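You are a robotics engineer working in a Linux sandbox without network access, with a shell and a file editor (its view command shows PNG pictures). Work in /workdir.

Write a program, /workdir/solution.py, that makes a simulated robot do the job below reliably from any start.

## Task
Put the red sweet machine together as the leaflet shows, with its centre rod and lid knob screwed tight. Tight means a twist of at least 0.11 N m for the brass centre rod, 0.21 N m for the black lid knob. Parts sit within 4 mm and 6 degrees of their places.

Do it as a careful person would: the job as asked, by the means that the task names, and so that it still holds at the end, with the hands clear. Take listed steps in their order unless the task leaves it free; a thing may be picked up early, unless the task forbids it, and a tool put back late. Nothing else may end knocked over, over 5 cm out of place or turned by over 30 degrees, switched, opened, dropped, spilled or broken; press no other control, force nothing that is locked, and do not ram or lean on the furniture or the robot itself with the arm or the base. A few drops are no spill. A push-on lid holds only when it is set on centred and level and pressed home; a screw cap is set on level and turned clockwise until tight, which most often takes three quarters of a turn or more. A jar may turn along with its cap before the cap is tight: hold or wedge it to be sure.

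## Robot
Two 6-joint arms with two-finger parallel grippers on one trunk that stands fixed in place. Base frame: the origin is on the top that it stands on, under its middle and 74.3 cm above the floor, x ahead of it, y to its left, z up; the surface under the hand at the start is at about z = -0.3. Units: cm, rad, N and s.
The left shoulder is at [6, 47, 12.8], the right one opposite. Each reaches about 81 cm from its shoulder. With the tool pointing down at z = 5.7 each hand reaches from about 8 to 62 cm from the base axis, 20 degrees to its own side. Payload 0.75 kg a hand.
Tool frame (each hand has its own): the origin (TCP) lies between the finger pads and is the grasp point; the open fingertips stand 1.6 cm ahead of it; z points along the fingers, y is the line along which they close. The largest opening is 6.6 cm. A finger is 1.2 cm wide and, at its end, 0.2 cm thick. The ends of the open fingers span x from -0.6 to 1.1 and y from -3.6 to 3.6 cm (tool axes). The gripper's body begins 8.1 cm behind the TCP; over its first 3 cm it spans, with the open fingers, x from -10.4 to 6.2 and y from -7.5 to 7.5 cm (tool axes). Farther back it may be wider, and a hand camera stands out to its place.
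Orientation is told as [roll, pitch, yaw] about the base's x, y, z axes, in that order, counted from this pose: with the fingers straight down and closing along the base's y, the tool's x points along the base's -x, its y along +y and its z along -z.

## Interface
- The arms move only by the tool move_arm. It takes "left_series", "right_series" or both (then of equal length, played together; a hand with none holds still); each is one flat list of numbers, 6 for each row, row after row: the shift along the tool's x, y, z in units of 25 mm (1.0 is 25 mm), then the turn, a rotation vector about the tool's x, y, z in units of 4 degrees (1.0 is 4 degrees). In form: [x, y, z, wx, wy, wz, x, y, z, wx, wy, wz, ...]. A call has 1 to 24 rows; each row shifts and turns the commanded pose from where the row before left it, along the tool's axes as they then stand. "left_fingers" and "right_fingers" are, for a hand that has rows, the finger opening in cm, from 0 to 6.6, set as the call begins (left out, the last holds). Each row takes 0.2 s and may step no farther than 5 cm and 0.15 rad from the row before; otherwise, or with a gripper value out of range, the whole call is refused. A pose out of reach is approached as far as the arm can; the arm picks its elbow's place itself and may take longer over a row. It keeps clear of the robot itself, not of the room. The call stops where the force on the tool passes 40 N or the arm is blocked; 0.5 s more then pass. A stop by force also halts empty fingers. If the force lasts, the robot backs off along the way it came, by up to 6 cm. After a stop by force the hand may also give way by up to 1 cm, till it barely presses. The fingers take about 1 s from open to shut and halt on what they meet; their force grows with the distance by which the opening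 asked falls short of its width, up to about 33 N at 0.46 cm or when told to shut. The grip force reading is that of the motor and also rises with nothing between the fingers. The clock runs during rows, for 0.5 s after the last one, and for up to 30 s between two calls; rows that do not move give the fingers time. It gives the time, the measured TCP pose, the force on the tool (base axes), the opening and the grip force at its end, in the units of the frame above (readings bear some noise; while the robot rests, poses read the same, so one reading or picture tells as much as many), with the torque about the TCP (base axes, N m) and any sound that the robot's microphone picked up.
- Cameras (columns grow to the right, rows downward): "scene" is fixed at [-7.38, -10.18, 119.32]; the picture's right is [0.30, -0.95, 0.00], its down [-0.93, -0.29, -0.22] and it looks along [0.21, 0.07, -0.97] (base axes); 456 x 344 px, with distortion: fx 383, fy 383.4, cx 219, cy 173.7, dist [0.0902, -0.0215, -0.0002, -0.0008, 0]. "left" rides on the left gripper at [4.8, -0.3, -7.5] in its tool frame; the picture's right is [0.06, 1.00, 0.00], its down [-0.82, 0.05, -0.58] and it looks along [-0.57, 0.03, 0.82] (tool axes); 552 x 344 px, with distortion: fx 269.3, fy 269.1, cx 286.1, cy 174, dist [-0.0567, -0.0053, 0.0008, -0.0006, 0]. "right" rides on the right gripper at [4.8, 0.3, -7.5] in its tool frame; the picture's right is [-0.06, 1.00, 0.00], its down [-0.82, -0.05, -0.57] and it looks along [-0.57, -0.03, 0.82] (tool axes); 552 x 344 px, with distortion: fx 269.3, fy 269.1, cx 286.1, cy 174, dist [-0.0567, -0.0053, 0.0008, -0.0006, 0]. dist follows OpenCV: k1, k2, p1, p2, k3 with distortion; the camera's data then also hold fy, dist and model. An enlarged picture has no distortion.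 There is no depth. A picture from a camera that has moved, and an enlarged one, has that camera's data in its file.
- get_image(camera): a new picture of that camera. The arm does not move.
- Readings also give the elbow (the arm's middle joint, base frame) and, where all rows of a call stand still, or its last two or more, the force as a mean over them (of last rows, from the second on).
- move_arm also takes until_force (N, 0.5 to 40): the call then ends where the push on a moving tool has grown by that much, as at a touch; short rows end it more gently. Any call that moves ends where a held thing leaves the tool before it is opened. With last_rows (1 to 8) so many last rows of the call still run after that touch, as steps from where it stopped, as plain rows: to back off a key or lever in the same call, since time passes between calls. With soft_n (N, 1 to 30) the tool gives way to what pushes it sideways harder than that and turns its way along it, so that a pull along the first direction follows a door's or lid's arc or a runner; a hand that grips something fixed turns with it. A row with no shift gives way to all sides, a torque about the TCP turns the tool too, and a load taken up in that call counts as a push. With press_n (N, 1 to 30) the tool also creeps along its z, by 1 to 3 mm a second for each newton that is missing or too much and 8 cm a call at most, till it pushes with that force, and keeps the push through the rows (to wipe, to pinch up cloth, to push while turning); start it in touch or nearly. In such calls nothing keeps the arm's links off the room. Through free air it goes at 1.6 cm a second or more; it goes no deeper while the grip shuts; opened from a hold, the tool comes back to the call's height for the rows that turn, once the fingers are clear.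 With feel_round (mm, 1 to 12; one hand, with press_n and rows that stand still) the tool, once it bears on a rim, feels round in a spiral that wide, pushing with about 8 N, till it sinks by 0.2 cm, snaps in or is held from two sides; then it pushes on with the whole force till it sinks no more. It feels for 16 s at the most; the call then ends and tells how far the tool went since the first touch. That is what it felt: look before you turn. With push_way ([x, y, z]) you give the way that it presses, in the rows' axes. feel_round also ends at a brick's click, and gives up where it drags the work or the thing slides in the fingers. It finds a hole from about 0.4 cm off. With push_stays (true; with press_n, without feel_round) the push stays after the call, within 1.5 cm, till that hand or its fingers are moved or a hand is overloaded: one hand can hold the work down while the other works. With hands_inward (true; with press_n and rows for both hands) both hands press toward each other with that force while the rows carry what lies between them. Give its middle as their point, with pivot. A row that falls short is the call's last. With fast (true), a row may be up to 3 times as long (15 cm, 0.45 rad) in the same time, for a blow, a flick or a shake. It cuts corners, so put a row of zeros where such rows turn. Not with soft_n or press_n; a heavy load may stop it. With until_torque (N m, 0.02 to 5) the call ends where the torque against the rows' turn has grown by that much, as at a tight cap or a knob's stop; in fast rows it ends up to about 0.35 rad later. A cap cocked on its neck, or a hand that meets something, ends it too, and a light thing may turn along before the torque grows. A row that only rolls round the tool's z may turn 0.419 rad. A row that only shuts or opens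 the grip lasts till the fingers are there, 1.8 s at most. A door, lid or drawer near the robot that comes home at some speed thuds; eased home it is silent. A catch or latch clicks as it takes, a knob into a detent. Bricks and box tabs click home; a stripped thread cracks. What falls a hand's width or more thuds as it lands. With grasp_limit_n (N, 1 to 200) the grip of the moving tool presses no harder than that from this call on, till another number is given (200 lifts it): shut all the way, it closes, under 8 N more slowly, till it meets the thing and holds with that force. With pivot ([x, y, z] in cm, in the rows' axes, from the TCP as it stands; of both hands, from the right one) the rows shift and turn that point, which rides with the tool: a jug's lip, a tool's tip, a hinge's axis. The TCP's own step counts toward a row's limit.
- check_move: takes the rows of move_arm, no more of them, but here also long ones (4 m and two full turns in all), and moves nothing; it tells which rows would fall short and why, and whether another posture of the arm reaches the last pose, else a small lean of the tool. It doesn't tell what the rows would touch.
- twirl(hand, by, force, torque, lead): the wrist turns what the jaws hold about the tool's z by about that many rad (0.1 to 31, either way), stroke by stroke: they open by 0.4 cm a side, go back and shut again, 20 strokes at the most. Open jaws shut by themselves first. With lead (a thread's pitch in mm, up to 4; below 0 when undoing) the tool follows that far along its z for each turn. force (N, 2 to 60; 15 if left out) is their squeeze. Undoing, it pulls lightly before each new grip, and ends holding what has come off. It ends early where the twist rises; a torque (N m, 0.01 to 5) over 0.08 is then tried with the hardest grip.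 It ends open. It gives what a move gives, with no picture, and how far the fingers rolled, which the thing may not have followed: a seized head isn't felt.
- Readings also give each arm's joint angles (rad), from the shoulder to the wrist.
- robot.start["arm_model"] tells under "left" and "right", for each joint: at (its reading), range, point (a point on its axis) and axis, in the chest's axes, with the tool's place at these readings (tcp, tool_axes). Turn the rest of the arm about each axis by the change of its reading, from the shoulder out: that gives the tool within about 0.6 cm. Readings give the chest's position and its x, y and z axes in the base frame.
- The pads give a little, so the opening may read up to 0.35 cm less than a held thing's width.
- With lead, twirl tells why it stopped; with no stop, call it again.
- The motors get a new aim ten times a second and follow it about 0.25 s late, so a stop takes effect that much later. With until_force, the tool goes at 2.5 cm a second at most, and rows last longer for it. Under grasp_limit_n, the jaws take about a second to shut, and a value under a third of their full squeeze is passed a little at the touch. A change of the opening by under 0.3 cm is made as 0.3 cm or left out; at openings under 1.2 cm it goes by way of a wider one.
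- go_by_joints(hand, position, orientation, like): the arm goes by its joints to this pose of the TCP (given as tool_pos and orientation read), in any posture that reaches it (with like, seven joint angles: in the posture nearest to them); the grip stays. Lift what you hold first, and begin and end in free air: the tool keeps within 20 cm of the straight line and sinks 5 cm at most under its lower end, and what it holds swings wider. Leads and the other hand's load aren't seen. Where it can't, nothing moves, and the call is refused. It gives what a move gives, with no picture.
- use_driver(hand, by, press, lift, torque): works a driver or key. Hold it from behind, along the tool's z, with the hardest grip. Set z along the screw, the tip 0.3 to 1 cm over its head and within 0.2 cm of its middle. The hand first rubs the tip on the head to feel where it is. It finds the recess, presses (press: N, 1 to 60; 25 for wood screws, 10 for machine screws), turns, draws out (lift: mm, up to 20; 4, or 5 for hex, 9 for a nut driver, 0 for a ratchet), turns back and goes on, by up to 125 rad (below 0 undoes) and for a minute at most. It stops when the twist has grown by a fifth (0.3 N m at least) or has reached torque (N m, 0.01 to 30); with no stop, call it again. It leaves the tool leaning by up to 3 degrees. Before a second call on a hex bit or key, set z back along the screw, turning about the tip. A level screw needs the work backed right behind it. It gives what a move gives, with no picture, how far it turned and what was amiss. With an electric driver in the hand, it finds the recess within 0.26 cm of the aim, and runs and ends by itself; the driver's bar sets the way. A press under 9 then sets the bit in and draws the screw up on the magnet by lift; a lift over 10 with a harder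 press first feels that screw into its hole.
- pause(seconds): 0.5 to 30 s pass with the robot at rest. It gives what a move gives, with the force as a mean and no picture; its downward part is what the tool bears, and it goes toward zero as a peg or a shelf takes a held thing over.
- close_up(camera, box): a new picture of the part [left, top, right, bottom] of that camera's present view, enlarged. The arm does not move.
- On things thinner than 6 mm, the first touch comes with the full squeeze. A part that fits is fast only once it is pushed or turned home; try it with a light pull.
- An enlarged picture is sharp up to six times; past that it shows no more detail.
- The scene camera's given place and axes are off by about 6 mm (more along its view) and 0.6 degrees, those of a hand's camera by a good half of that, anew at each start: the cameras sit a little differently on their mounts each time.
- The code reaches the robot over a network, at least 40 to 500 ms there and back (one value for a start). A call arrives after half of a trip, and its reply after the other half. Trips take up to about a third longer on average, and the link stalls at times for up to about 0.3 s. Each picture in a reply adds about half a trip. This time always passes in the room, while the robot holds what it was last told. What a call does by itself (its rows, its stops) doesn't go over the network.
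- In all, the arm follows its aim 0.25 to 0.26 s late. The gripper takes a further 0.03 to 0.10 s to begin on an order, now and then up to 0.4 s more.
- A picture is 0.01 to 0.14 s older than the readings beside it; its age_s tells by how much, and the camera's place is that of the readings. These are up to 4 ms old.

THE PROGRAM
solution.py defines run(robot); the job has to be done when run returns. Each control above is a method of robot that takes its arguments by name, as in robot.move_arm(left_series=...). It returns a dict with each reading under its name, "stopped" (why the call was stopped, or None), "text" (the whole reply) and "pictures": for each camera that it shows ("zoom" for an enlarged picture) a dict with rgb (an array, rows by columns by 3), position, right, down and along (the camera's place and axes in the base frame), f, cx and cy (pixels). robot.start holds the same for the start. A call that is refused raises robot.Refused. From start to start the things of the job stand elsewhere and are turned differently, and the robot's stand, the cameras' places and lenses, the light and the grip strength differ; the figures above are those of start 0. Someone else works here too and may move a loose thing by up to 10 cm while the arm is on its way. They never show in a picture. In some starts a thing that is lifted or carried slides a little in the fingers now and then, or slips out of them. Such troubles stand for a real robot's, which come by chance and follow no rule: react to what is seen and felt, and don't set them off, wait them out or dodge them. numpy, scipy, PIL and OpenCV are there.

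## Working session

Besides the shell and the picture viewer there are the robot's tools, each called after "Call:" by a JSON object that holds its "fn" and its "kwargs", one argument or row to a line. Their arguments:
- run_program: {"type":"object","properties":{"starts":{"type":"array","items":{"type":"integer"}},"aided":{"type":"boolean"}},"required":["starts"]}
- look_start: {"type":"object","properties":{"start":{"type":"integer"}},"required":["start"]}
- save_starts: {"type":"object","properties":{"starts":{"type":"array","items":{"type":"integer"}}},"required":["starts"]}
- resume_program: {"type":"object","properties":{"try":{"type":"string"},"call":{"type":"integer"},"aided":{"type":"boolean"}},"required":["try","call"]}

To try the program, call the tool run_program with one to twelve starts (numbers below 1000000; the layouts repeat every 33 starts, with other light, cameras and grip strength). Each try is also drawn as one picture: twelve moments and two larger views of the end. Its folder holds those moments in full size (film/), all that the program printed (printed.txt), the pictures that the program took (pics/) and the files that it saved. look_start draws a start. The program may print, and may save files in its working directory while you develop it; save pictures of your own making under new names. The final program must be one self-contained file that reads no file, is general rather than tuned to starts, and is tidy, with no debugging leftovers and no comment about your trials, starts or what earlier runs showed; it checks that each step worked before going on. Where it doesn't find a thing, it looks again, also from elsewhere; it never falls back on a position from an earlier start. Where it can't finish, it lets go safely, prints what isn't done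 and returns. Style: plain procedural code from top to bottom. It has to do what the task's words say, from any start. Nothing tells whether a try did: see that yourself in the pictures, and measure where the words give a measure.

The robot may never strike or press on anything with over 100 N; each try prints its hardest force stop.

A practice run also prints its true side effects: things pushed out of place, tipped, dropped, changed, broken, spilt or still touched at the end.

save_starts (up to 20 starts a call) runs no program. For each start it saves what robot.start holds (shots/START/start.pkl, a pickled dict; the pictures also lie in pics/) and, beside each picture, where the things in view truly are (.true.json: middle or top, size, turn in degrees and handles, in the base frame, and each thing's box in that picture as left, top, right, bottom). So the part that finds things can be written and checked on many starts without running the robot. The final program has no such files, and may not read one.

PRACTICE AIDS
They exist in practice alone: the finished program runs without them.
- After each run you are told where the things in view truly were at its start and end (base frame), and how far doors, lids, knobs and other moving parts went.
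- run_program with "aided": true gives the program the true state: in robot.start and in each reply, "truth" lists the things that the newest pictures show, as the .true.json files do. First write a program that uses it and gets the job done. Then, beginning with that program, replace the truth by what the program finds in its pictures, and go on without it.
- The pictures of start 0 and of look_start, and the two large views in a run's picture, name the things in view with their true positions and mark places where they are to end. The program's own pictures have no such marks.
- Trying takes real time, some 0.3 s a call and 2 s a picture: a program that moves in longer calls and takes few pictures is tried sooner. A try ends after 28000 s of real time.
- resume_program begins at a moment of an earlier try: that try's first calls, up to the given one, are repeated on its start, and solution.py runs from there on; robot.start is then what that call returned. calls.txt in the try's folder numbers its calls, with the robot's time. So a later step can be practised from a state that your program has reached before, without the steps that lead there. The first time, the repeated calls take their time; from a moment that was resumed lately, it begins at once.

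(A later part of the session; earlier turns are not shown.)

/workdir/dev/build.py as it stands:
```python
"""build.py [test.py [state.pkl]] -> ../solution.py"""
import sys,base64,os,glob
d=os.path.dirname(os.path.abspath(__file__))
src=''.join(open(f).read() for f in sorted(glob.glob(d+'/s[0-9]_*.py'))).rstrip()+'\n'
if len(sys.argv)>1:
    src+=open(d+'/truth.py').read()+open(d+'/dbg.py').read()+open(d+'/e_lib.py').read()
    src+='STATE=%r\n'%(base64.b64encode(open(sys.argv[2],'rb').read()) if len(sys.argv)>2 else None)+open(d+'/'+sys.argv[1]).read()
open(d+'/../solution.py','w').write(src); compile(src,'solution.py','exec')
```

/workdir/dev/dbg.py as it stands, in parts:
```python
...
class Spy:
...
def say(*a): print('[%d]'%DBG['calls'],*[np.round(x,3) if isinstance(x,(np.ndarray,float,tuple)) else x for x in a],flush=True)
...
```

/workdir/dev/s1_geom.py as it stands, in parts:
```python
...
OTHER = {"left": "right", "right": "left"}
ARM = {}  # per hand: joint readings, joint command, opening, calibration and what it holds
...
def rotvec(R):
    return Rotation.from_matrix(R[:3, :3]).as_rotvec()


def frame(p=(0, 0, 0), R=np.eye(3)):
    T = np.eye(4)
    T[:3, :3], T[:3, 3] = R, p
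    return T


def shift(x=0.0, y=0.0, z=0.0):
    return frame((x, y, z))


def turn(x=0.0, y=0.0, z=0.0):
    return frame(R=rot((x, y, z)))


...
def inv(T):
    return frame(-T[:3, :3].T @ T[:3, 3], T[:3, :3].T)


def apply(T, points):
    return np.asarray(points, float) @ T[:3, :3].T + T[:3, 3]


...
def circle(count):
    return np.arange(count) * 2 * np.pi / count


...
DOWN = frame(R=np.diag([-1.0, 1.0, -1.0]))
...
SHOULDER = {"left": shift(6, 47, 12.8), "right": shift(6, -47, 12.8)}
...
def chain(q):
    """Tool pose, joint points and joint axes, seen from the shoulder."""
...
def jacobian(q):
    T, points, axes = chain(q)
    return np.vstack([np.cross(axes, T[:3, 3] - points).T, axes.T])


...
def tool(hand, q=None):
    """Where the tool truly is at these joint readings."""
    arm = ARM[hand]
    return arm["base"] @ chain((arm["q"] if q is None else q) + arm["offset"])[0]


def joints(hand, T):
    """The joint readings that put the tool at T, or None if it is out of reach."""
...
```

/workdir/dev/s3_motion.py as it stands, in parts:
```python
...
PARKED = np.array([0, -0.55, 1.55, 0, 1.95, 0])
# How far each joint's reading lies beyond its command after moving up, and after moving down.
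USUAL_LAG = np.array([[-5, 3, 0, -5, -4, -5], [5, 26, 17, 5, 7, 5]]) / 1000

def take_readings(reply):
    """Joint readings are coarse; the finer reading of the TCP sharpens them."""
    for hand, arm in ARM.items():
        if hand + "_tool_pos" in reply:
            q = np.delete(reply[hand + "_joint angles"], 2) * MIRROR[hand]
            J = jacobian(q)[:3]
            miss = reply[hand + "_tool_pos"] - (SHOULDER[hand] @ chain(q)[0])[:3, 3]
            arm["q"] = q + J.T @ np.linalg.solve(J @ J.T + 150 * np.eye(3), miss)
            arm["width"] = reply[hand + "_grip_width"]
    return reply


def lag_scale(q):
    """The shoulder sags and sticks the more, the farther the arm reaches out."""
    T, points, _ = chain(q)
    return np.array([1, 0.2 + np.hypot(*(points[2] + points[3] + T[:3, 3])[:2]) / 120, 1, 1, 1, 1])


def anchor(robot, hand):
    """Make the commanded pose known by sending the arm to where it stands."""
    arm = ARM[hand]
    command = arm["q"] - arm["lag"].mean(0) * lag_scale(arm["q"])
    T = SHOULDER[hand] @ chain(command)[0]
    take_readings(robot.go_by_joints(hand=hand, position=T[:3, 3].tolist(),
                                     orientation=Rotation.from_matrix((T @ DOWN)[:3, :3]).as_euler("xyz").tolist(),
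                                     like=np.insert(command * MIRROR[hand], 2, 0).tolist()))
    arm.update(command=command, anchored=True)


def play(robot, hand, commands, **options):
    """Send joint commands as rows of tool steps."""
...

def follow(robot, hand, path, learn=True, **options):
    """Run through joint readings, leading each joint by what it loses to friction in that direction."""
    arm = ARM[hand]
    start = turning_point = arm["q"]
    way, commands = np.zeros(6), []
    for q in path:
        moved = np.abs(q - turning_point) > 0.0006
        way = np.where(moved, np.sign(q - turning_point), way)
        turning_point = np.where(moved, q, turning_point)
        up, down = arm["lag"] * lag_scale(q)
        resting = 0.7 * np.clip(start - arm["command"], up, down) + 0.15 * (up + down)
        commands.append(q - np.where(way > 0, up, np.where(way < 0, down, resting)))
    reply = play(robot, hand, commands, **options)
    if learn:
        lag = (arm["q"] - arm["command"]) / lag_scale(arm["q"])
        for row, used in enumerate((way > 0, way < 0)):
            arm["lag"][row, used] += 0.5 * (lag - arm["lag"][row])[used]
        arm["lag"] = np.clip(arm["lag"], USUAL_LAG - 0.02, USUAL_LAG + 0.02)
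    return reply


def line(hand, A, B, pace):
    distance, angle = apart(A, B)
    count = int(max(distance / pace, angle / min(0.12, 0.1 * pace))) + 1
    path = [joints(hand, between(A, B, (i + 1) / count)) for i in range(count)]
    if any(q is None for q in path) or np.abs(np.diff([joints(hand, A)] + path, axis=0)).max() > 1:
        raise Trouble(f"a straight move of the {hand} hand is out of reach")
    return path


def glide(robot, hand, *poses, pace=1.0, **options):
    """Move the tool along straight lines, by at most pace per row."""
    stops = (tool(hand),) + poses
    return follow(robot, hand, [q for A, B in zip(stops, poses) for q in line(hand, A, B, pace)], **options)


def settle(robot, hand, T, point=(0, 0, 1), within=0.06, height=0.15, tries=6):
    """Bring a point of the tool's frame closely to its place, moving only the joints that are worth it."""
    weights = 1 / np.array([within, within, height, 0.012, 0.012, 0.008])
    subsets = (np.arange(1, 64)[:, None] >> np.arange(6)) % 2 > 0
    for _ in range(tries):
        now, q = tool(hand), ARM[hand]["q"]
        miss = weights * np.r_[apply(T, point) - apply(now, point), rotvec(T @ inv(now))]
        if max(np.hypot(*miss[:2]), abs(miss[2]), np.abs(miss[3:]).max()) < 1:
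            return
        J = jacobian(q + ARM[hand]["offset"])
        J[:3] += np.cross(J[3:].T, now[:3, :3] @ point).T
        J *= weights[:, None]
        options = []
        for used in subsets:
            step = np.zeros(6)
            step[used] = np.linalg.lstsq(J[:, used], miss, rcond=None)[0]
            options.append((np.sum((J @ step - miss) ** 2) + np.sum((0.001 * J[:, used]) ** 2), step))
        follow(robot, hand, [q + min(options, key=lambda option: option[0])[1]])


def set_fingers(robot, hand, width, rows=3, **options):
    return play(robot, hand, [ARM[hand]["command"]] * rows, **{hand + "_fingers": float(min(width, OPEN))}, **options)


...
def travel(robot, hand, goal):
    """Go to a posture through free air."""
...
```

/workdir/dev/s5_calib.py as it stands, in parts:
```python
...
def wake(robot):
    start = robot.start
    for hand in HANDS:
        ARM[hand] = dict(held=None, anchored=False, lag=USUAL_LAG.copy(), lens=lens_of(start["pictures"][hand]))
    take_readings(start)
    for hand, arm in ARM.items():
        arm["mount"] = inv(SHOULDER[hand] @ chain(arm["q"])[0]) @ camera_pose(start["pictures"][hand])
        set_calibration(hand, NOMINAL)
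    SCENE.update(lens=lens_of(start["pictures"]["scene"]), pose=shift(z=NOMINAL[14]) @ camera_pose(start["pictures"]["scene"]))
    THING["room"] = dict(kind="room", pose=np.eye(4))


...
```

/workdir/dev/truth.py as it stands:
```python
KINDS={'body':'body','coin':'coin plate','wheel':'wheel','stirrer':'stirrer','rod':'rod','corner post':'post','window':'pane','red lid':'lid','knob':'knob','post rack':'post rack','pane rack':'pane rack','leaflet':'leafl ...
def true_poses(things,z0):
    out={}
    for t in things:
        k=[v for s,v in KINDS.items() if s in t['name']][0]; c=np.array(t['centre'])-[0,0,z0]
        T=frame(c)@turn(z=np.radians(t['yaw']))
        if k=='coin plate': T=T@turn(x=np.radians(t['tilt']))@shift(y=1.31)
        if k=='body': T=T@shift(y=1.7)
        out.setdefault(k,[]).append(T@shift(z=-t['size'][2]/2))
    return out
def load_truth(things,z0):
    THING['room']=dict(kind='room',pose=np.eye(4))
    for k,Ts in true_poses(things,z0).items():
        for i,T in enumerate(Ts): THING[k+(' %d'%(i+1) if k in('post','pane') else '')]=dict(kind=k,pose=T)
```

Call:
{"fn": "run_program", "kwargs": {
  "starts": [7],
  "aided": true
}}

```text
start 7: the program ran to its end; ended at 73 s after 78 calls; force stops 0; side effects: none; picture: runs/018_start7/film.png
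truly, at the start (base frame, cm): red sweet machine body middle [23.4, -8.4, 6.6], turned -87.0 degrees; grooved corner post middle [36.9, -29.7, 6.7], turned -92.0 degrees; grooved corner post middle [43.6, -29.9, 6.7], turned -92.0 degrees; grooved corner post middle [36.8, -36.7, 6.7], turned -92.0 degrees; grooved corner post middle [43.5, -36.9, 6.7], turned -92.0 degrees; yellow-edged window pane middle [17.3, 22.7, 5.8], turned -104.0 degrees; yellow-edged window pane middle [22.1, 21.5, 5.8], turned -104.0 degrees; yellow-edged window pane middle [27.4, 20.3, 5.8], turned -104.0 degrees; yellow-edged window pane middle [32.3, 19.1, 5.8], turned -104.0 degrees; coin plate middle [36.9, -7.0, 1.2], turned -84.0 degrees; white dispensing wheel middle [30.8, 7.1, 0.9], turned -90.0 degrees; blue stirrer middle [44.1, 6.8, 0.4], turned -161.0 degrees; square red lid middle [24.5, -49.9, 1.1], turned 76.0 degrees; brass centre rod middle [32.2, -23.2, 5.7], turned -60.0 degrees; black lid knob middle [3.6, -16.7, 0.6], turned -143.0 degrees; holed post rack middle [36.3, -33.2, 0.7], turned -92.0 degrees
truly, at the end (base frame, cm): red sweet machine body middle [23.4, -8.4, 6.6], turned -87.0 degrees; grooved corner post middle [36.9, -29.7, 6.7], turned -92.0 degrees; grooved corner post middle [43.6, -29.9, 6.7], turned -92.0 degrees; grooved corner post middle [36.8, -36.7, 6.7], turned -92.0 degrees; yellow-edged window pane middle [17.3, 22.7, 5.8], turned -104.0 degrees; yellow-edged window pane middle [22.1, 21.5, 5.8], turned -104.0 degrees; yellow-edged window pane middle [27.4, 20.3, 5.8], turned -104.0 degrees; yellow-edged window pane middle [32.3, 19.1, 5.8], turned -104.0 degrees; coin plate middle [36.9, -7.0, 1.2], turned -84.0 degrees; white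 dispensing wheel middle [30.8, 7.1, 0.9], turned -90.0 degrees; blue stirrer middle [44.1, 6.8, 0.4], turned -161.0 degrees; square red lid middle [24.5, -49.9, 1.1], turned 76.0 degrees; brass centre rod middle [32.2, -23.2, 5.7], turned -60.0 degrees; black lid knob middle [3.6, -16.7, 0.6], turned -143.0 degrees; slotted pane rack middle [24.8, 20.9, 1.0], turned -104.0 degrees; holed post rack middle [36.3, -33.2, 0.7], turned -92.0 degrees
[12] [0, 0, 0, 0, 0, 0] 1 -14.0(0 1 -1 0) -13.8(0 0 0 0) -13.9(0 0 0 0) -13.6(0 0 0 0) -14.4(0 0 0 0) -14.2(0 0 0 0) -14.9(0 0 0 0) -14.6(0 0 0 0) -13.7(0 0 0 0) -14.4(0 0 0 0)
[22] [0, 0, 0.0001, 0, 0, 0] 1 -14.3(0 0 0 0) -14.7(0 0 0 0) -14.0(0 0 0 0) -14.0(0 0 0 0) -14.9(0 0 0 0) -14.9(0 0 0 0) -13.3(0 0 0 0) -13.3(0 0 0 0) -13.7(0 0 0 0) -14.1(0 0 0 0)
[32] [0, 0, 0, 0, 0, 0.01] 1 -15.8(0 3 -5 -1) -15.4(0 4 -7 5) -15.2(0 0 0 0) -15.6(0 0 0 0) -15.3(0 0 0 0) -15.0(0 0 0 0) -13.8(0 0 0 0) -14.9(0 1 -2 0) -16.2(0 1 -1 1) -14.4(0 0 0 0)
[42] [0, 0, 0, 0, 0, 0.5] 1 -14.5(0 0 0 0) -15.4(0 1 -5 5) -14.6(0 0 0 0) -7.6(0 0 0 0) -7.6(0 0 0 0) -14.7(0 3 -3 0) -14.5(0 0 0 0) -15.1(0 0 0 0) -2.7(0 0 0 0) -2.5(0 0 0 0)
[54] [0, 0, 0.004, 0, 0, 0] 1 -2.3(0 0 0 0) -3.2(0 0 0 0) -2.6(0 0 0 0) -3.2(0 0 0 0) -14.5(0 0 0 0) -8.1(0 0 0 0) -7.5(0 0 0 0) -8.4(0 0 0 0) -7.5(0 0 0 0) -7.9(0 0 0 0) -7.3(0 0 0 0) -7.7(0 0 0 0)
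[66] [0, 0, 0.02, 0, 0, 0] 1 6.7(0 0 3 -7) 6.9(0 0 0 0) 5.1(0 0 8 -4) 4.3(0 0 0 0) 3.8(1 0 0 0) 9.0(0 0 8 -6) 9.3(0 0 4 -4) -3.7(0 0 0 0) -2.8(0 0 0 0) 8.9(0 0 1 -4) 8.1(0 0 0 0) 9.2(0 0 4 -4)
[78] [0, 0, 0.005, 0, 0, 0] 4 5.7(0 0 0 -2) 9.3(0 0 3 -1) 9.0(0 0 0 0) -0.4(0 0 4 -4) 10.8(0 0 4 -3) 9.8(0 0 0 0) 10.0(0 0 5 -3) 11.0(0 0 0 0) 10.1(0 0 6 -3) 5.2(0 0 0 0) 1.2(0 0 0 0) 1.3(0 0 0 0)
```

```bash
cd /workdir/dev
python3 - <<'EOF'
s=open('s3_motion.py').read()
a=s.index("# How far each joint's reading lies"); b=s.index("def take_readings")
s=s[:a]+"\n\n"+s[b:]
a=s.index("def lag_scale"); b=s.index("def anchor")
s=s[:a]+'''def sag(q):
    """How far each joint gives way to the arm's weight."""
    T, points, _ = chain(q)
    return np.array([0, np.hypot(*(points[2] + points[3] + T[:3, 3])[:2]) / 7800, 0.009, 0, 0.001, 0])


def friction(q):
    """How far each joint trails its command while it moves."""
    return np.array([0.0024, 0.001 + 0.6 * sag(q)[1], 0.0055, 0.0015, 0.0015, 0.003])


'''+s[b:]
s=s.replace('arm["lag"].mean(0) * lag_scale(arm["q"])','sag(arm["q"])')
a=s.index("def follow"); b=s.index("def line")
s=s[:a]+'''def follow(robot, hand, path, learn=True, **options):
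    """Run through joint readings, leading each joint by what it loses to weight and friction."""
    arm = ARM[hand]
    turning_point, used, commands = arm["q"], np.zeros(6, bool), []
    for q in path:
        moved = np.abs(q - turning_point) > 0.0008
        arm["way"] = np.where(moved, np.sign(q - turning_point), arm["way"])
        turning_point, used = np.where(moved, q, turning_point), used | moved
        commands.append(q - sag(q) + arm["way"] * friction(q) + arm["trim"])
    reply = play(robot, hand, commands, **options)
    if learn:
        arm["trim"] = np.clip(arm["trim"] + GAIN[0] * used * (path[-1] - arm["q"]), -0.015, 0.015)
    return reply


GAIN=[0.4]
'''+s[b:]
a=s.index("def settle"); b=s.index("def set_fingers")
s=s[:a]+'''def miss_of(hand, T, point):
    """The shift of a point of the tool's frame and the turn that would bring the tool to T."""
    now = tool(hand)
    return np.r_[apply(T, point) - apply(now, point), rotvec(T @ inv(now))]


def nudge(robot, hand, T, point, **options):
    """A small step toward T that puts a point of the tool's frame in its place, with as few joints as will do."""
    arm = ARM[hand]
    weights = 1 / np.array([0.04, 0.04, 0.1, 0.012, 0.012, 0.008])
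    miss = weights * miss_of(hand, T, point)
    J = jacobian(arm["q"] + arm["offset"])
    J[:3] += np.cross(J[3:].T, tool(hand)[:3, :3] @ point).T
    J *= weights[:, None]
    steps = []
    for used in (np.arange(1, 64)[:, None] >> np.arange(6)) % 2 > 0:
        step = np.zeros(6)
        step[used] = np.linalg.lstsq(J[:, used], miss, rcond=None)[0]
        scatter = 0.0008 * used + 0.0008 * (step * arm["way"] < 0)
        steps.append((np.sum((J @ step - miss) ** 2) + np.sum((J * scatter) ** 2), step))
    return follow(robot, hand, [arm["q"] + min(steps, key=lambda step: step[0])[1]], **options)


def settle(robot, hand, T, point=(0, 0, 1), within=0.08, height=0.12):
    for _ in range(6):
        miss = miss_of(hand, T, point)
        if np.hypot(*miss[:2]) < within and abs(miss[2]) < height:
            return
        nudge(robot, hand, T, point)


'''+s[b:]
open('s3_motion.py','w').write(s)
s=open('s5_calib.py').read()
s=s.replace("lag=USUAL_LAG.copy()","way=np.zeros(6), trim=np.zeros(6)")
open('s5_calib.py','w').write(s)
EOF
cat > e6.py <<'EOF'
def run(robot):
    robot=Spy(robot); wake(robot); pt=np.array([0,0,9.]); E={}
    for h,p in (('right',(25,-20,24)),('right',(28,-2,24)),('right',(20,-8,27)),('left',(30,12,24)),('left',(30,0,20))):
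        travel(robot,OTHER[h],PARKED); arm=ARM[h]; T=frame(p)@DOWN
        for mode in ('glide.4','nudge.4','nudge.15','nudge.7'):
            GAIN[0]=float(mode[5:]); arm['trim']*=0
            travel(robot,h,joints(h,shift(-3,np.sign(SHOULDER[h][1,3])*4,3)@T)); travel(robot,h,joints(h,T)); o=[]
            for i in range(7):
                G=shift(z=-.25*(i+1))@T
                if mode[0]=='g': glide(robot,h,G,pace=.2)
                else: nudge(robot,h,G,pt)
                m=miss_of(h,G,pt); o.append((np.hypot(*m[:2]),m[2]))
            E.setdefault(mode,[]).append(o)
    for k,v in E.items(): v=np.array(v); say(k,np.sqrt((v[...,0]**2).mean(0)),np.sqrt((v[:,2:,0]**2).mean(1)),np.sqrt((v[:,2:]**2).mean((0,1))))
EOF
python3 build.py e6.py
```

```text
(no output)
```

Call:
{"fn": "run_program", "kwargs": {
  "starts": [7,40],
  "aided": true
}}

```text
start 7: the program ran to its end; ended at 189 s after 184 calls; force stops 0; side effects: none; picture: runs/019_start7/film.png
truly, at the start (base frame, cm): red sweet machine body middle [23.4, -8.4, 6.6], turned -87.0 degrees; grooved corner post middle [36.9, -29.7, 6.7], turned -92.0 degrees; grooved corner post middle [43.6, -29.9, 6.7], turned -92.0 degrees; grooved corner post middle [36.8, -36.7, 6.7], turned -92.0 degrees; grooved corner post middle [43.5, -36.9, 6.7], turned -92.0 degrees; yellow-edged window pane middle [17.3, 22.7, 5.8], turned -104.0 degrees; yellow-edged window pane middle [22.1, 21.5, 5.8], turned -104.0 degrees; yellow-edged window pane middle [27.4, 20.3, 5.8], turned -104.0 degrees; yellow-edged window pane middle [32.3, 19.1, 5.8], turned -104.0 degrees; coin plate middle [36.9, -7.0, 1.2], turned -84.0 degrees; white dispensing wheel middle [30.8, 7.1, 0.9], turned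 -90.0 degrees; blue stirrer middle [44.1, 6.8, 0.4], turned -161.0 degrees; square red lid middle [24.5, -49.9, 1.1], turned 76.0 degrees; brass centre rod middle [32.2, -23.2, 5.7], turned -60.0 degrees; black lid knob middle [3.6, -16.7, 0.6], turned -143.0 degrees; holed post rack middle [36.3, -33.2, 0.7], turned -92.0 degrees
truly, at the end (base frame, cm): red sweet machine body middle [23.4, -8.4, 6.6], turned -87.0 degrees; grooved corner post middle [36.9, -29.7, 6.7], turned -92.0 degrees; grooved corner post middle [43.6, -29.9, 6.7], turned -92.0 degrees; grooved corner post middle [36.8, -36.7, 6.7], turned -92.0 degrees; grooved corner post middle [43.5, -36.9, 6.7], turned -92.0 degrees; yellow-edged window pane middle [17.3, 22.7, 5.8], turned -104.0 degrees; yellow-edged window pane middle [22.1, 21.5, 5.8], turned -104.0 degrees; yellow-edged window pane middle [32.3, 19.1, 5.8], turned -104.0 degrees; coin plate middle [36.9, -7.0, 1.2], turned -84.0 degrees; white dispensing wheel middle [30.8, 7.1, 0.9], turned -90.0 degrees; blue stirrer middle [44.1, 6.8, 0.4], turned -161.0 degrees; square red lid middle [24.5, -49.9, 1.1], turned 76.0 degrees; brass centre rod middle [32.2, -23.2, 5.7], turned -60.0 degrees; black lid knob middle [3.6, -16.7, 0.6], turned -143.0 degrees; slotted pane rack middle [24.8, 20.9, 1.0], turned -104.0 degrees; sweet machine leaflet middle [63.7, -10.2, 13.0], turned -91.0 degrees
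[184] glide.4 [0.137 0.123 0.137 0.102 0.079 0.072 0.088] [0.105 0.093 0.119 0.096 0.072] [0.098 0.178]
[184] nudge.4 [0.113 0.11  0.119 0.083 0.084 0.081 0.083] [0.148 0.073 0.097 0.051 0.05 ] [0.091 0.175]
[184] nudge.15 [0.096 0.097 0.146 0.11  0.095 0.091 0.079] [0.093 0.146 0.076 0.074 0.125] [0.107 0.184]
[184] nudge.7 [0.111 0.092 0.181 0.138 0.092 0.127 0.117] [0.14  0.109 0.083 0.117 0.195] [0.134 0.204]

start 40: the program ran to its end; ended at 243 s after 184 calls; force stops 0; side effects: none; picture: runs/019_start40/film.png
truly, at the start (base frame, cm): red sweet machine body middle [23.4, -8.4, 6.2], turned -87.0 degrees; grooved corner post middle [36.9, -29.7, 6.4], turned -92.0 degrees; grooved corner post middle [43.6, -29.9, 6.4], turned -92.0 degrees; grooved corner post middle [36.8, -36.7, 6.4], turned -92.0 degrees; grooved corner post middle [43.5, -36.9, 6.4], turned -92.0 degrees; yellow-edged window pane middle [17.3, 22.7, 5.4], turned -104.0 degrees; yellow-edged window pane middle [22.1, 21.5, 5.4], turned -104.0 degrees; yellow-edged window pane middle [27.4, 20.3, 5.4], turned -104.0 degrees; yellow-edged window pane middle [32.3, 19.1, 5.4], turned -104.0 degrees; coin plate middle [36.9, -7.0, 0.8], turned -84.0 degrees; white dispensing wheel middle [30.8, 7.1, 0.6], turned -90.0 degrees; blue stirrer middle [44.1, 6.8, 0.1], turned -161.0 degrees; square red lid middle [24.5, -49.9, 0.8], turned 76.0 degrees; brass centre rod middle [32.2, -23.2, 5.4], turned -60.0 degrees; black lid knob middle [3.6, -16.7, 0.3], turned -143.0 degrees; slotted pane rack middle [24.8, 20.9, 0.7], turned -104.0 degrees
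truly, at the end (base frame, cm): red sweet machine body middle [23.4, -8.4, 6.2], turned -87.0 degrees; grooved corner post middle [36.9, -29.7, 6.4], turned -92.0 degrees; grooved corner post middle [43.6, -29.9, 6.4], turned -92.0 degrees; grooved corner post middle [36.8, -36.7, 6.4], turned -92.0 degrees; grooved corner post middle [43.5, -36.9, 6.4], turned -92.0 degrees; yellow-edged window pane middle [17.3, 22.7, 5.4], turned -104.0 degrees; yellow-edged window pane middle [22.1, 21.5, 5.4], turned -104.0 degrees; yellow-edged window pane middle [27.4, 20.3, 5.4], turned -104.0 degrees; yellow-edged window pane middle [32.3, 19.1, 5.4], turned -104.0 degrees; coin plate middle [36.9, -7.0, 0.8], turned -84.0 degrees; white dispensing wheel middle [30.8, 7.1, 0.6], turned -90.0 degrees; blue stirrer middle [44.1, 6.8, 0.1], turned -161.0 degrees; square red lid middle [24.5, -49.9, 0.8], turned 76.0 degrees; brass centre rod middle [32.2, -23.2, 5.4], turned -60.0 degrees; black lid knob middle [3.6, -16.7, 0.3], turned -143.0 degrees; slotted pane rack middle [24.8, 20.9, 0.7], turned -104.0 degrees
[184] glide.4 [0.088 0.113 0.078 0.055 0.08  0.092 0.066] [0.076 0.095 0.052 0.057 0.087] [0.075 0.111]
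[184] nudge.4 [0.089 0.112 0.149 0.104 0.104 0.067 0.074] [0.175 0.083 0.047 0.065 0.099] [0.104 0.154]
[184] nudge.15 [0.076 0.11  0.136 0.127 0.087 0.078 0.076] [0.139 0.119 0.065 0.095 0.085] [0.104 0.155]
[184] nudge.7 [0.075 0.137 0.171 0.089 0.081 0.074 0.069] [0.119 0.101 0.071 0.134 0.081] [0.104 0.163]
```

```bash
cd /workdir/dev && cat > e6.py <<'EOF'
def run(robot):
    robot=Spy(robot); wake(robot); h='right'; arm=ARM[h]
    travel(robot,h,joints(h,frame((28,-2,26))@DOWN)); glide(robot,h,frame((28,-2,24))@DOWN)
    def go(rows,n,**k):
        o=[]; P=[]
        for i in range(n):
            q=arm['q']; r=take_readings(robot.move_arm(right_series=rows,**k)); o.append('(%s)'%(' '.join('%d'%round(v) for v in (arm['q']-q)[[1,2,4]]*1000))); P.append(apply(tool(h),(0,0,9)))
        P=np.array(P); P-=np.polyval(np.polyfit(np.arange(n),P,1),np.arange(n)[:,None])
        say(P.std(0),' '.join(o))
    d=[0,0,.02,0,0,0]
    w=lambda k,a:[a*(i==k) for i in range(6)]+[-a*(i==k) for i in range(6)]
    go(d,14); go(d+w(5,.02)*2,14); go(d+w(5,.5)*2,14); go(d+[0]*24,14); go([0,0,.004,0,0,0]*5,14); go([0,0,.1,0,0,0],14);go([0,0,.1,0,0,0]+w(5,.3),14)
EOF
python3 build.py e6.py
```

```text
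(no output)
```

Call:
{"fn": "run_program", "kwargs": {
  "starts": [7],
  "aided": true
}}

```text
start 7: the program ran to its end; ended at 134 s after 101 calls; force stops 0; side effects: none; picture: runs/020_start7/film.png
truly, at the start (base frame, cm): red sweet machine body middle [23.4, -8.4, 6.6], turned -87.0 degrees; grooved corner post middle [36.9, -29.7, 6.7], turned -92.0 degrees; grooved corner post middle [43.6, -29.9, 6.7], turned -92.0 degrees; grooved corner post middle [36.8, -36.7, 6.7], turned -92.0 degrees; grooved corner post middle [43.5, -36.9, 6.7], turned -92.0 degrees; yellow-edged window pane middle [17.3, 22.7, 5.8], turned -104.0 degrees; yellow-edged window pane middle [22.1, 21.5, 5.8], turned -104.0 degrees; yellow-edged window pane middle [27.4, 20.3, 5.8], turned -104.0 degrees; yellow-edged window pane middle [32.3, 19.1, 5.8], turned -104.0 degrees; coin plate middle [36.9, -7.0, 1.2], turned -84.0 degrees; white dispensing wheel middle [30.8, 7.1, 0.9], turned -90.0 degrees; blue stirrer middle [44.1, 6.8, 0.4], turned -161.0 degrees; square red lid middle [24.5, -49.9, 1.1], turned 76.0 degrees; brass centre rod middle [32.2, -23.2, 5.7], turned -60.0 degrees; black lid knob middle [3.6, -16.7, 0.6], turned -143.0 degrees; holed post rack middle [36.3, -33.2, 0.7], turned -92.0 degrees
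truly, at the end (base frame, cm): red sweet machine body middle [23.4, -8.4, 6.6], turned -87.0 degrees; grooved corner post middle [36.9, -29.7, 6.7], turned -92.0 degrees; grooved corner post middle [43.6, -29.9, 6.7], turned -92.0 degrees; grooved corner post middle [36.8, -36.7, 6.7], turned -92.0 degrees; grooved corner post middle [43.5, -36.9, 6.7], turned -92.0 degrees; yellow-edged window pane middle [17.3, 22.7, 5.8], turned -104.0 degrees; yellow-edged window pane middle [22.1, 21.5, 5.8], turned -104.0 degrees; yellow-edged window pane middle [27.4, 20.3, 5.8], turned -104.0 degrees; yellow-edged window pane middle [32.3, 19.1, 5.8], turned -104.0 degrees; coin plate middle [36.9, -7.0, 1.2], turned -84.0 degrees; white dispensing wheel middle [30.8, 7.1, 0.9], turned -90.0 degrees; blue stirrer middle [44.1, 6.8, 0.4], turned -161.0 degrees; square red lid middle [24.5, -49.9, 1.1], turned 76.0 degrees; brass centre rod middle [32.2, -23.2, 5.7], turned -60.0 degrees; black lid knob middle [3.6, -16.7, 0.6], turned -143.0 degrees; slotted pane rack middle [24.8, 20.9, 1.0], turned -104.0 degrees
[17] [0.018 0.029 0.062] (-2 4 -2) (0 0 0) (0 0 -3) (0 0 0) (0 8 -5) (0 0 0) (-7 14 -9) (0 2 -2) (0 0 0) (0 0 0) (0 0 0) (-1 4 -4) (0 0 -2) (0 0 0)
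[31] [0.011 0.027 0.035] (-1 8 -5) (0 2 -2) (0 3 -3) (0 1 -1) (-3 5 -2) (-2 4 -3) (-2 7 -5) (0 3 -2) (0 2 -1) (0 1 -1) (-6 11 -5) (0 3 -2) (-1 1 -1) (0 0 -2)
[45] [0.072 0.062 0.076] (0 5 -7) (0 2 2) (-2 5 -5) (0 -2 7) (0 0 -7) (-1 9 -3) (0 -4 3) (0 4 -9) (-1 6 -3) (-1 2 0) (-1 7 -10) (-4 -1 8) (0 5 -5) (0 3 -6)
[59] [0.019 0.026 0.06 ] (0 0 0) (0 0 0) (0 0 0) (0 3 -4) (0 0 0) (1 6 -5) (0 0 0) (-1 5 -5) (0 0 0) (-4 12 -8) (-3 7 -4) (0 0 0) (0 0 -2) (0 0 0)
[73] [0.011 0.024 0.059] (0 6 -4) (0 0 0) (0 0 -1) (0 0 0) (0 0 -2) (0 3 -2) (0 6 -3) (0 1 -1) (-1 6 -4) (-1 4 -4) (0 2 -3) (0 0 0) (0 0 0) (0 0 -2)
[87] [0.019 0.037 0.056] (0 12 -8) (-1 12 -12) (-3 16 -12) (0 3 -5) (0 10 -10) (0 10 -9) (0 6 -6) (-5 15 -11) (-1 11 -9) (-1 13 -11) (-1 8 -8) (0 3 -6) (0 9 -10) (0 11 -9)
[101] [0.042 0.042 0.109] (0 8 -7) (0 12 -14) (0 3 -2) (0 13 -13) (0 0 0) (-1 12 -11) (0 6 -2) (1 5 -10) (-1 5 -5) (1 20 -17) (-1 3 -3) (0 0 -4) (1 11 -11) (-1 10 -7)
```

```bash
cd /workdir/dev && cat > e6.py <<'EOF'
def run(robot):
    robot=Spy(robot); wake(robot); rng=np.random.default_rng(0); L=[]
    for h,p in (('right',(25,-20,22)),('right',(28,-2,22)),('left',(30,12,22))):
        travel(robot,OTHER[h],PARKED); arm=ARM[h]
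        travel(robot,h,joints(h,frame(p)@DOWN)); way=np.ones(6); band=np.array([7,23,15,5,5,10])/1000
        for i in range(70):
            flip=rng.random(6)<0.25; way[flip]*=-1
            d=way*np.where(flip,rng.uniform(.4,1.1,6)*band,rng.uniform(0,.004,6)); n=(2,5)[i%2]
            c0,q0=arm['command'],arm['q']; r=play(robot,h,[c0+d]+[c0+d+[0,0,0,0,0,.0014],c0+d]*n)
            L.append((c0,q0,arm['command'],arm['q'],np.r_[r[h+'_wrist_force'],r[h+'_wrist_torque']]))
    np.save('L.npy',np.array(L))
EOF
python3 build.py e6.py
```

```text
(no output)
```

Call:
{"fn": "run_program", "kwargs": {
  "starts": [7],
  "aided": true
}}

```text
start 7: the program ran to its end; ended at 478 s after 217 calls; force stops 0; side effects: none; picture: runs/021_start7/film.png
truly, at the start (base frame, cm): red sweet machine body middle [23.4, -8.4, 6.6], turned -87.0 degrees; grooved corner post middle [36.9, -29.7, 6.7], turned -92.0 degrees; grooved corner post middle [43.6, -29.9, 6.7], turned -92.0 degrees; grooved corner post middle [36.8, -36.7, 6.7], turned -92.0 degrees; grooved corner post middle [43.5, -36.9, 6.7], turned -92.0 degrees; yellow-edged window pane middle [17.3, 22.7, 5.8], turned -104.0 degrees; yellow-edged window pane middle [22.1, 21.5, 5.8], turned -104.0 degrees; yellow-edged window pane middle [27.4, 20.3, 5.8], turned -104.0 degrees; yellow-edged window pane middle [32.3, 19.1, 5.8], turned -104.0 degrees; coin plate middle [36.9, -7.0, 1.2], turned -84.0 degrees; white dispensing wheel middle [30.8, 7.1, 0.9], turned -90.0 degrees; blue stirrer middle [44.1, 6.8, 0.4], turned -161.0 degrees; square red lid middle [24.5, -49.9, 1.1], turned 76.0 degrees; brass centre rod middle [32.2, -23.2, 5.7], turned -60.0 degrees; black lid knob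 middle [3.6, -16.7, 0.6], turned -143.0 degrees; holed post rack middle [36.3, -33.2, 0.7], turned -92.0 degrees
truly, at the end (base frame, cm): red sweet machine body middle [23.4, -8.4, 6.6], turned -87.0 degrees; grooved corner post middle [36.9, -29.7, 6.7], turned -92.0 degrees; grooved corner post middle [43.6, -29.9, 6.7], turned -92.0 degrees; grooved corner post middle [36.8, -36.7, 6.7], turned -92.0 degrees; grooved corner post middle [43.5, -36.9, 6.7], turned -92.0 degrees; yellow-edged window pane middle [17.3, 22.7, 5.8], turned -104.0 degrees; yellow-edged window pane middle [22.1, 21.5, 5.8], turned -104.0 degrees; yellow-edged window pane middle [27.4, 20.3, 5.8], turned -104.0 degrees; yellow-edged window pane middle [32.3, 19.1, 5.8], turned -104.0 degrees; coin plate middle [36.9, -7.0, 1.2], turned -84.0 degrees; white dispensing wheel middle [30.8, 7.1, 0.9], turned -90.0 degrees; blue stirrer middle [44.1, 6.8, 0.4], turned -161.0 degrees; square red lid middle [24.5, -49.9, 1.1], turned 76.0 degrees; brass centre rod middle [32.2, -23.2, 5.7], turned -60.0 degrees; black lid knob middle [3.6, -16.7, 0.6], turned -143.0 degrees; slotted pane rack middle [24.8, 20.9, 1.0], turned -104.0 degrees
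```

```bash
cd /workdir/dev && cat > a.py <<'EOF'
import numpy as np,cv2
L=np.load('../runs/021_start7/L.npy').reshape(3,70,5,6)
im=np.full((3*250,5*300,3),255,np.uint8)
for p in range(3):
  for j in range(5):
    o=np.array([j*300+150,p*250+125]); cv2.line(im,tuple(o-[140,0]),tuple(o+[140,0]),(200,200,200)); cv2.line(im,tuple(o-[0,110]),tuple(o+[0,110]),(200,200,200))
    c0,q0,c1,q1=L[p,:,:4,j].T*1000
    m=((c1-q1).max()+(c1-q1).min())/2
    for i in range(70): cv2.circle(im,tuple((o+[(c1-q0-m)[i]*7,-(q1-q0)[i]*7]).astype(int)),2,((0,0,255),(255,0,0))[i%2],-1)
    cv2.putText(im,'q%d mid %.0f'%(j+1,m),tuple(o-[140,105]),0,.5,(0,0,0))
cv2.imwrite('../pics/m.png',im)
EOF
python3 a.py
```

```text
(no output)
```

View /workdir/pics/m.png

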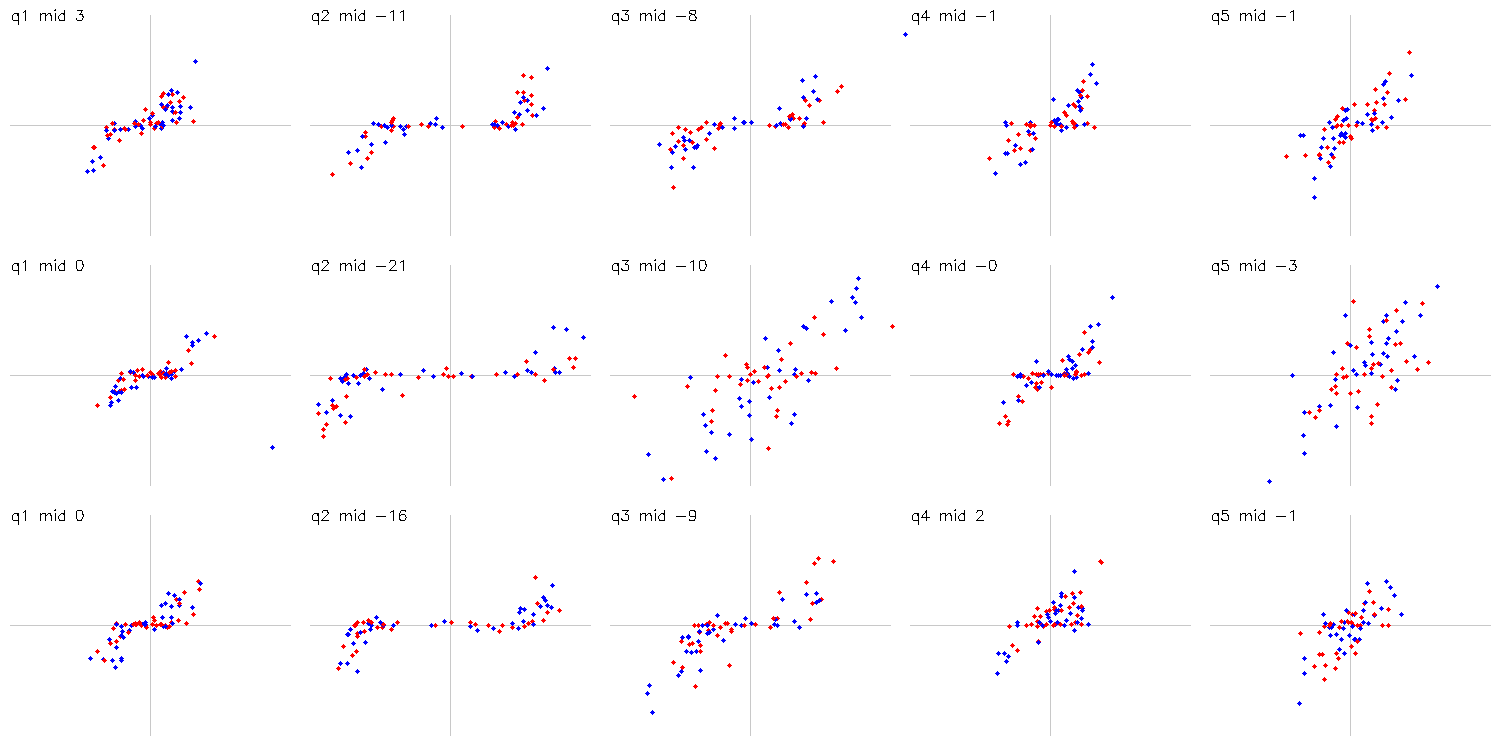

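```bash
cd /workdir/dev && cat > e6.py <<'EOF'
def run(robot):
    robot=Spy(robot); wake(robot); pt=np.array([0,0,9.]); E={}
    for h,p,t in (('right',(25,-20,24),0),('right',(28,-2,24),0),('right',(20,-8,27),0),('left',(30,12,24),0),('left',(30,0,20),0),('left',(30,-8,24),-.5)):
        travel(robot,OTHER[h],PARKED); arm=ARM[h]; T=frame(p)@turn(x=t)@DOWN
        for mode in ('glide.4','carte.4','carte.7','cartw.6'):
            k=float(mode[5:]); arm['trim']*=0
            travel(robot,h,joints(h,shift(-3,np.sign(SHOULDER[h][1,3])*4,3)@T)); travel(robot,h,joints(h,T)); o=[]
            for i in range(8):
                G=shift(z=-.2*(i+1))@T
                if mode[0]=='g' or i==0: glide(robot,h,G,pace=.2)
                else:
                    c=joints(h,shift(k*m[0],k*m[1],-.2)@tool(h,arm['command'])); play(robot,h,[c]+[c+[0,0,0,0,0,.0014],c]*(mode[4]=='w'))
                m=miss_of(h,G,pt); o.append((np.hypot(*m[:2]),m[2]))
            E.setdefault(mode,[]).append(o)
    for k,v in E.items(): v=np.array(v); say(k,np.sqrt((v[...,0]**2).mean(0)),np.sqrt((v[:,3:,0]**2).mean(1)),np.sqrt((v[:,3:]**2).mean((0,1))))
EOF
python3 build.py e6.py
```

```text
(no output)
```

Call:
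{"fn": "run_program", "kwargs": {
  "starts": [7],
  "aided": true
}}

```text
start 7: the program ran to its end; ended at 261 s after 244 calls; force stops 0; side effects: none; picture: runs/022_start7/film.png
truly, at the start (base frame, cm): red sweet machine body middle [23.4, -8.4, 6.6], turned -87.0 degrees; grooved corner post middle [36.9, -29.7, 6.7], turned -92.0 degrees; grooved corner post middle [43.6, -29.9, 6.7], turned -92.0 degrees; grooved corner post middle [36.8, -36.7, 6.7], turned -92.0 degrees; grooved corner post middle [43.5, -36.9, 6.7], turned -92.0 degrees; yellow-edged window pane middle [17.3, 22.7, 5.8], turned -104.0 degrees; yellow-edged window pane middle [22.1, 21.5, 5.8], turned -104.0 degrees; yellow-edged window pane middle [27.4, 20.3, 5.8], turned -104.0 degrees; yellow-edged window pane middle [32.3, 19.1, 5.8], turned -104.0 degrees; coin plate middle [36.9, -7.0, 1.2], turned -84.0 degrees; white dispensing wheel middle [30.8, 7.1, 0.9], turned -90.0 degrees; blue stirrer middle [44.1, 6.8, 0.4], turned -161.0 degrees; square red lid middle [24.5, -49.9, 1.1], turned 76.0 degrees; brass centre rod middle [32.2, -23.2, 5.7], turned -60.0 degrees; black lid knob middle [3.6, -16.7, 0.6], turned -143.0 degrees; holed post rack middle [36.3, -33.2, 0.7], turned -92.0 degrees
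truly, at the end (base frame, cm): red sweet machine body middle [23.4, -8.4, 6.6], turned -87.0 degrees; grooved corner post middle [36.9, -29.7, 6.7], turned -92.0 degrees; grooved corner post middle [43.6, -29.9, 6.7], turned -92.0 degrees; grooved corner post middle [36.8, -36.7, 6.7], turned -92.0 degrees; grooved corner post middle [43.5, -36.9, 6.7], turned -92.0 degrees; yellow-edged window pane middle [17.3, 22.7, 5.8], turned -104.0 degrees; yellow-edged window pane middle [22.1, 21.5, 5.8], turned -104.0 degrees; yellow-edged window pane middle [27.4, 20.3, 5.8], turned -104.0 degrees; yellow-edged window pane middle [32.3, 19.1, 5.8], turned -104.0 degrees; coin plate middle [36.9, -7.0, 1.2], turned -84.0 degrees; white dispensing wheel middle [30.8, 7.1, 0.9], turned -90.0 degrees; blue stirrer middle [44.1, 6.8, 0.4], turned -161.0 degrees; square red lid middle [24.5, -49.9, 1.1], turned 76.0 degrees; brass centre rod middle [32.2, -23.2, 5.7], turned -60.0 degrees; black lid knob middle [3.6, -16.7, 0.6], turned -143.0 degrees; holed post rack middle [36.3, -33.2, 0.7], turned -92.0 degrees
[244] glide.4 [0.064 0.143 0.132 0.085 0.12  0.109 0.085 0.057] [0.104 0.081 0.073 0.122 0.057 0.108] [0.094 0.15 ]
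[244] carte.4 [0.121 0.105 0.121 0.086 0.09  0.08  0.097 0.089] [0.039 0.062 0.096 0.056 0.121 0.121] [0.089 0.531]
[244] carte.7 [0.079 0.147 0.229 0.11  0.069 0.09  0.069 0.055] [0.096 0.036 0.084 0.099 0.054 0.095] [0.081 0.457]
[244] cartw.6 [0.077 0.151 0.088 0.063 0.054 0.056 0.067 0.07 ] [0.074 0.074 0.04  0.049 0.061 0.067] [0.062 0.601]
```

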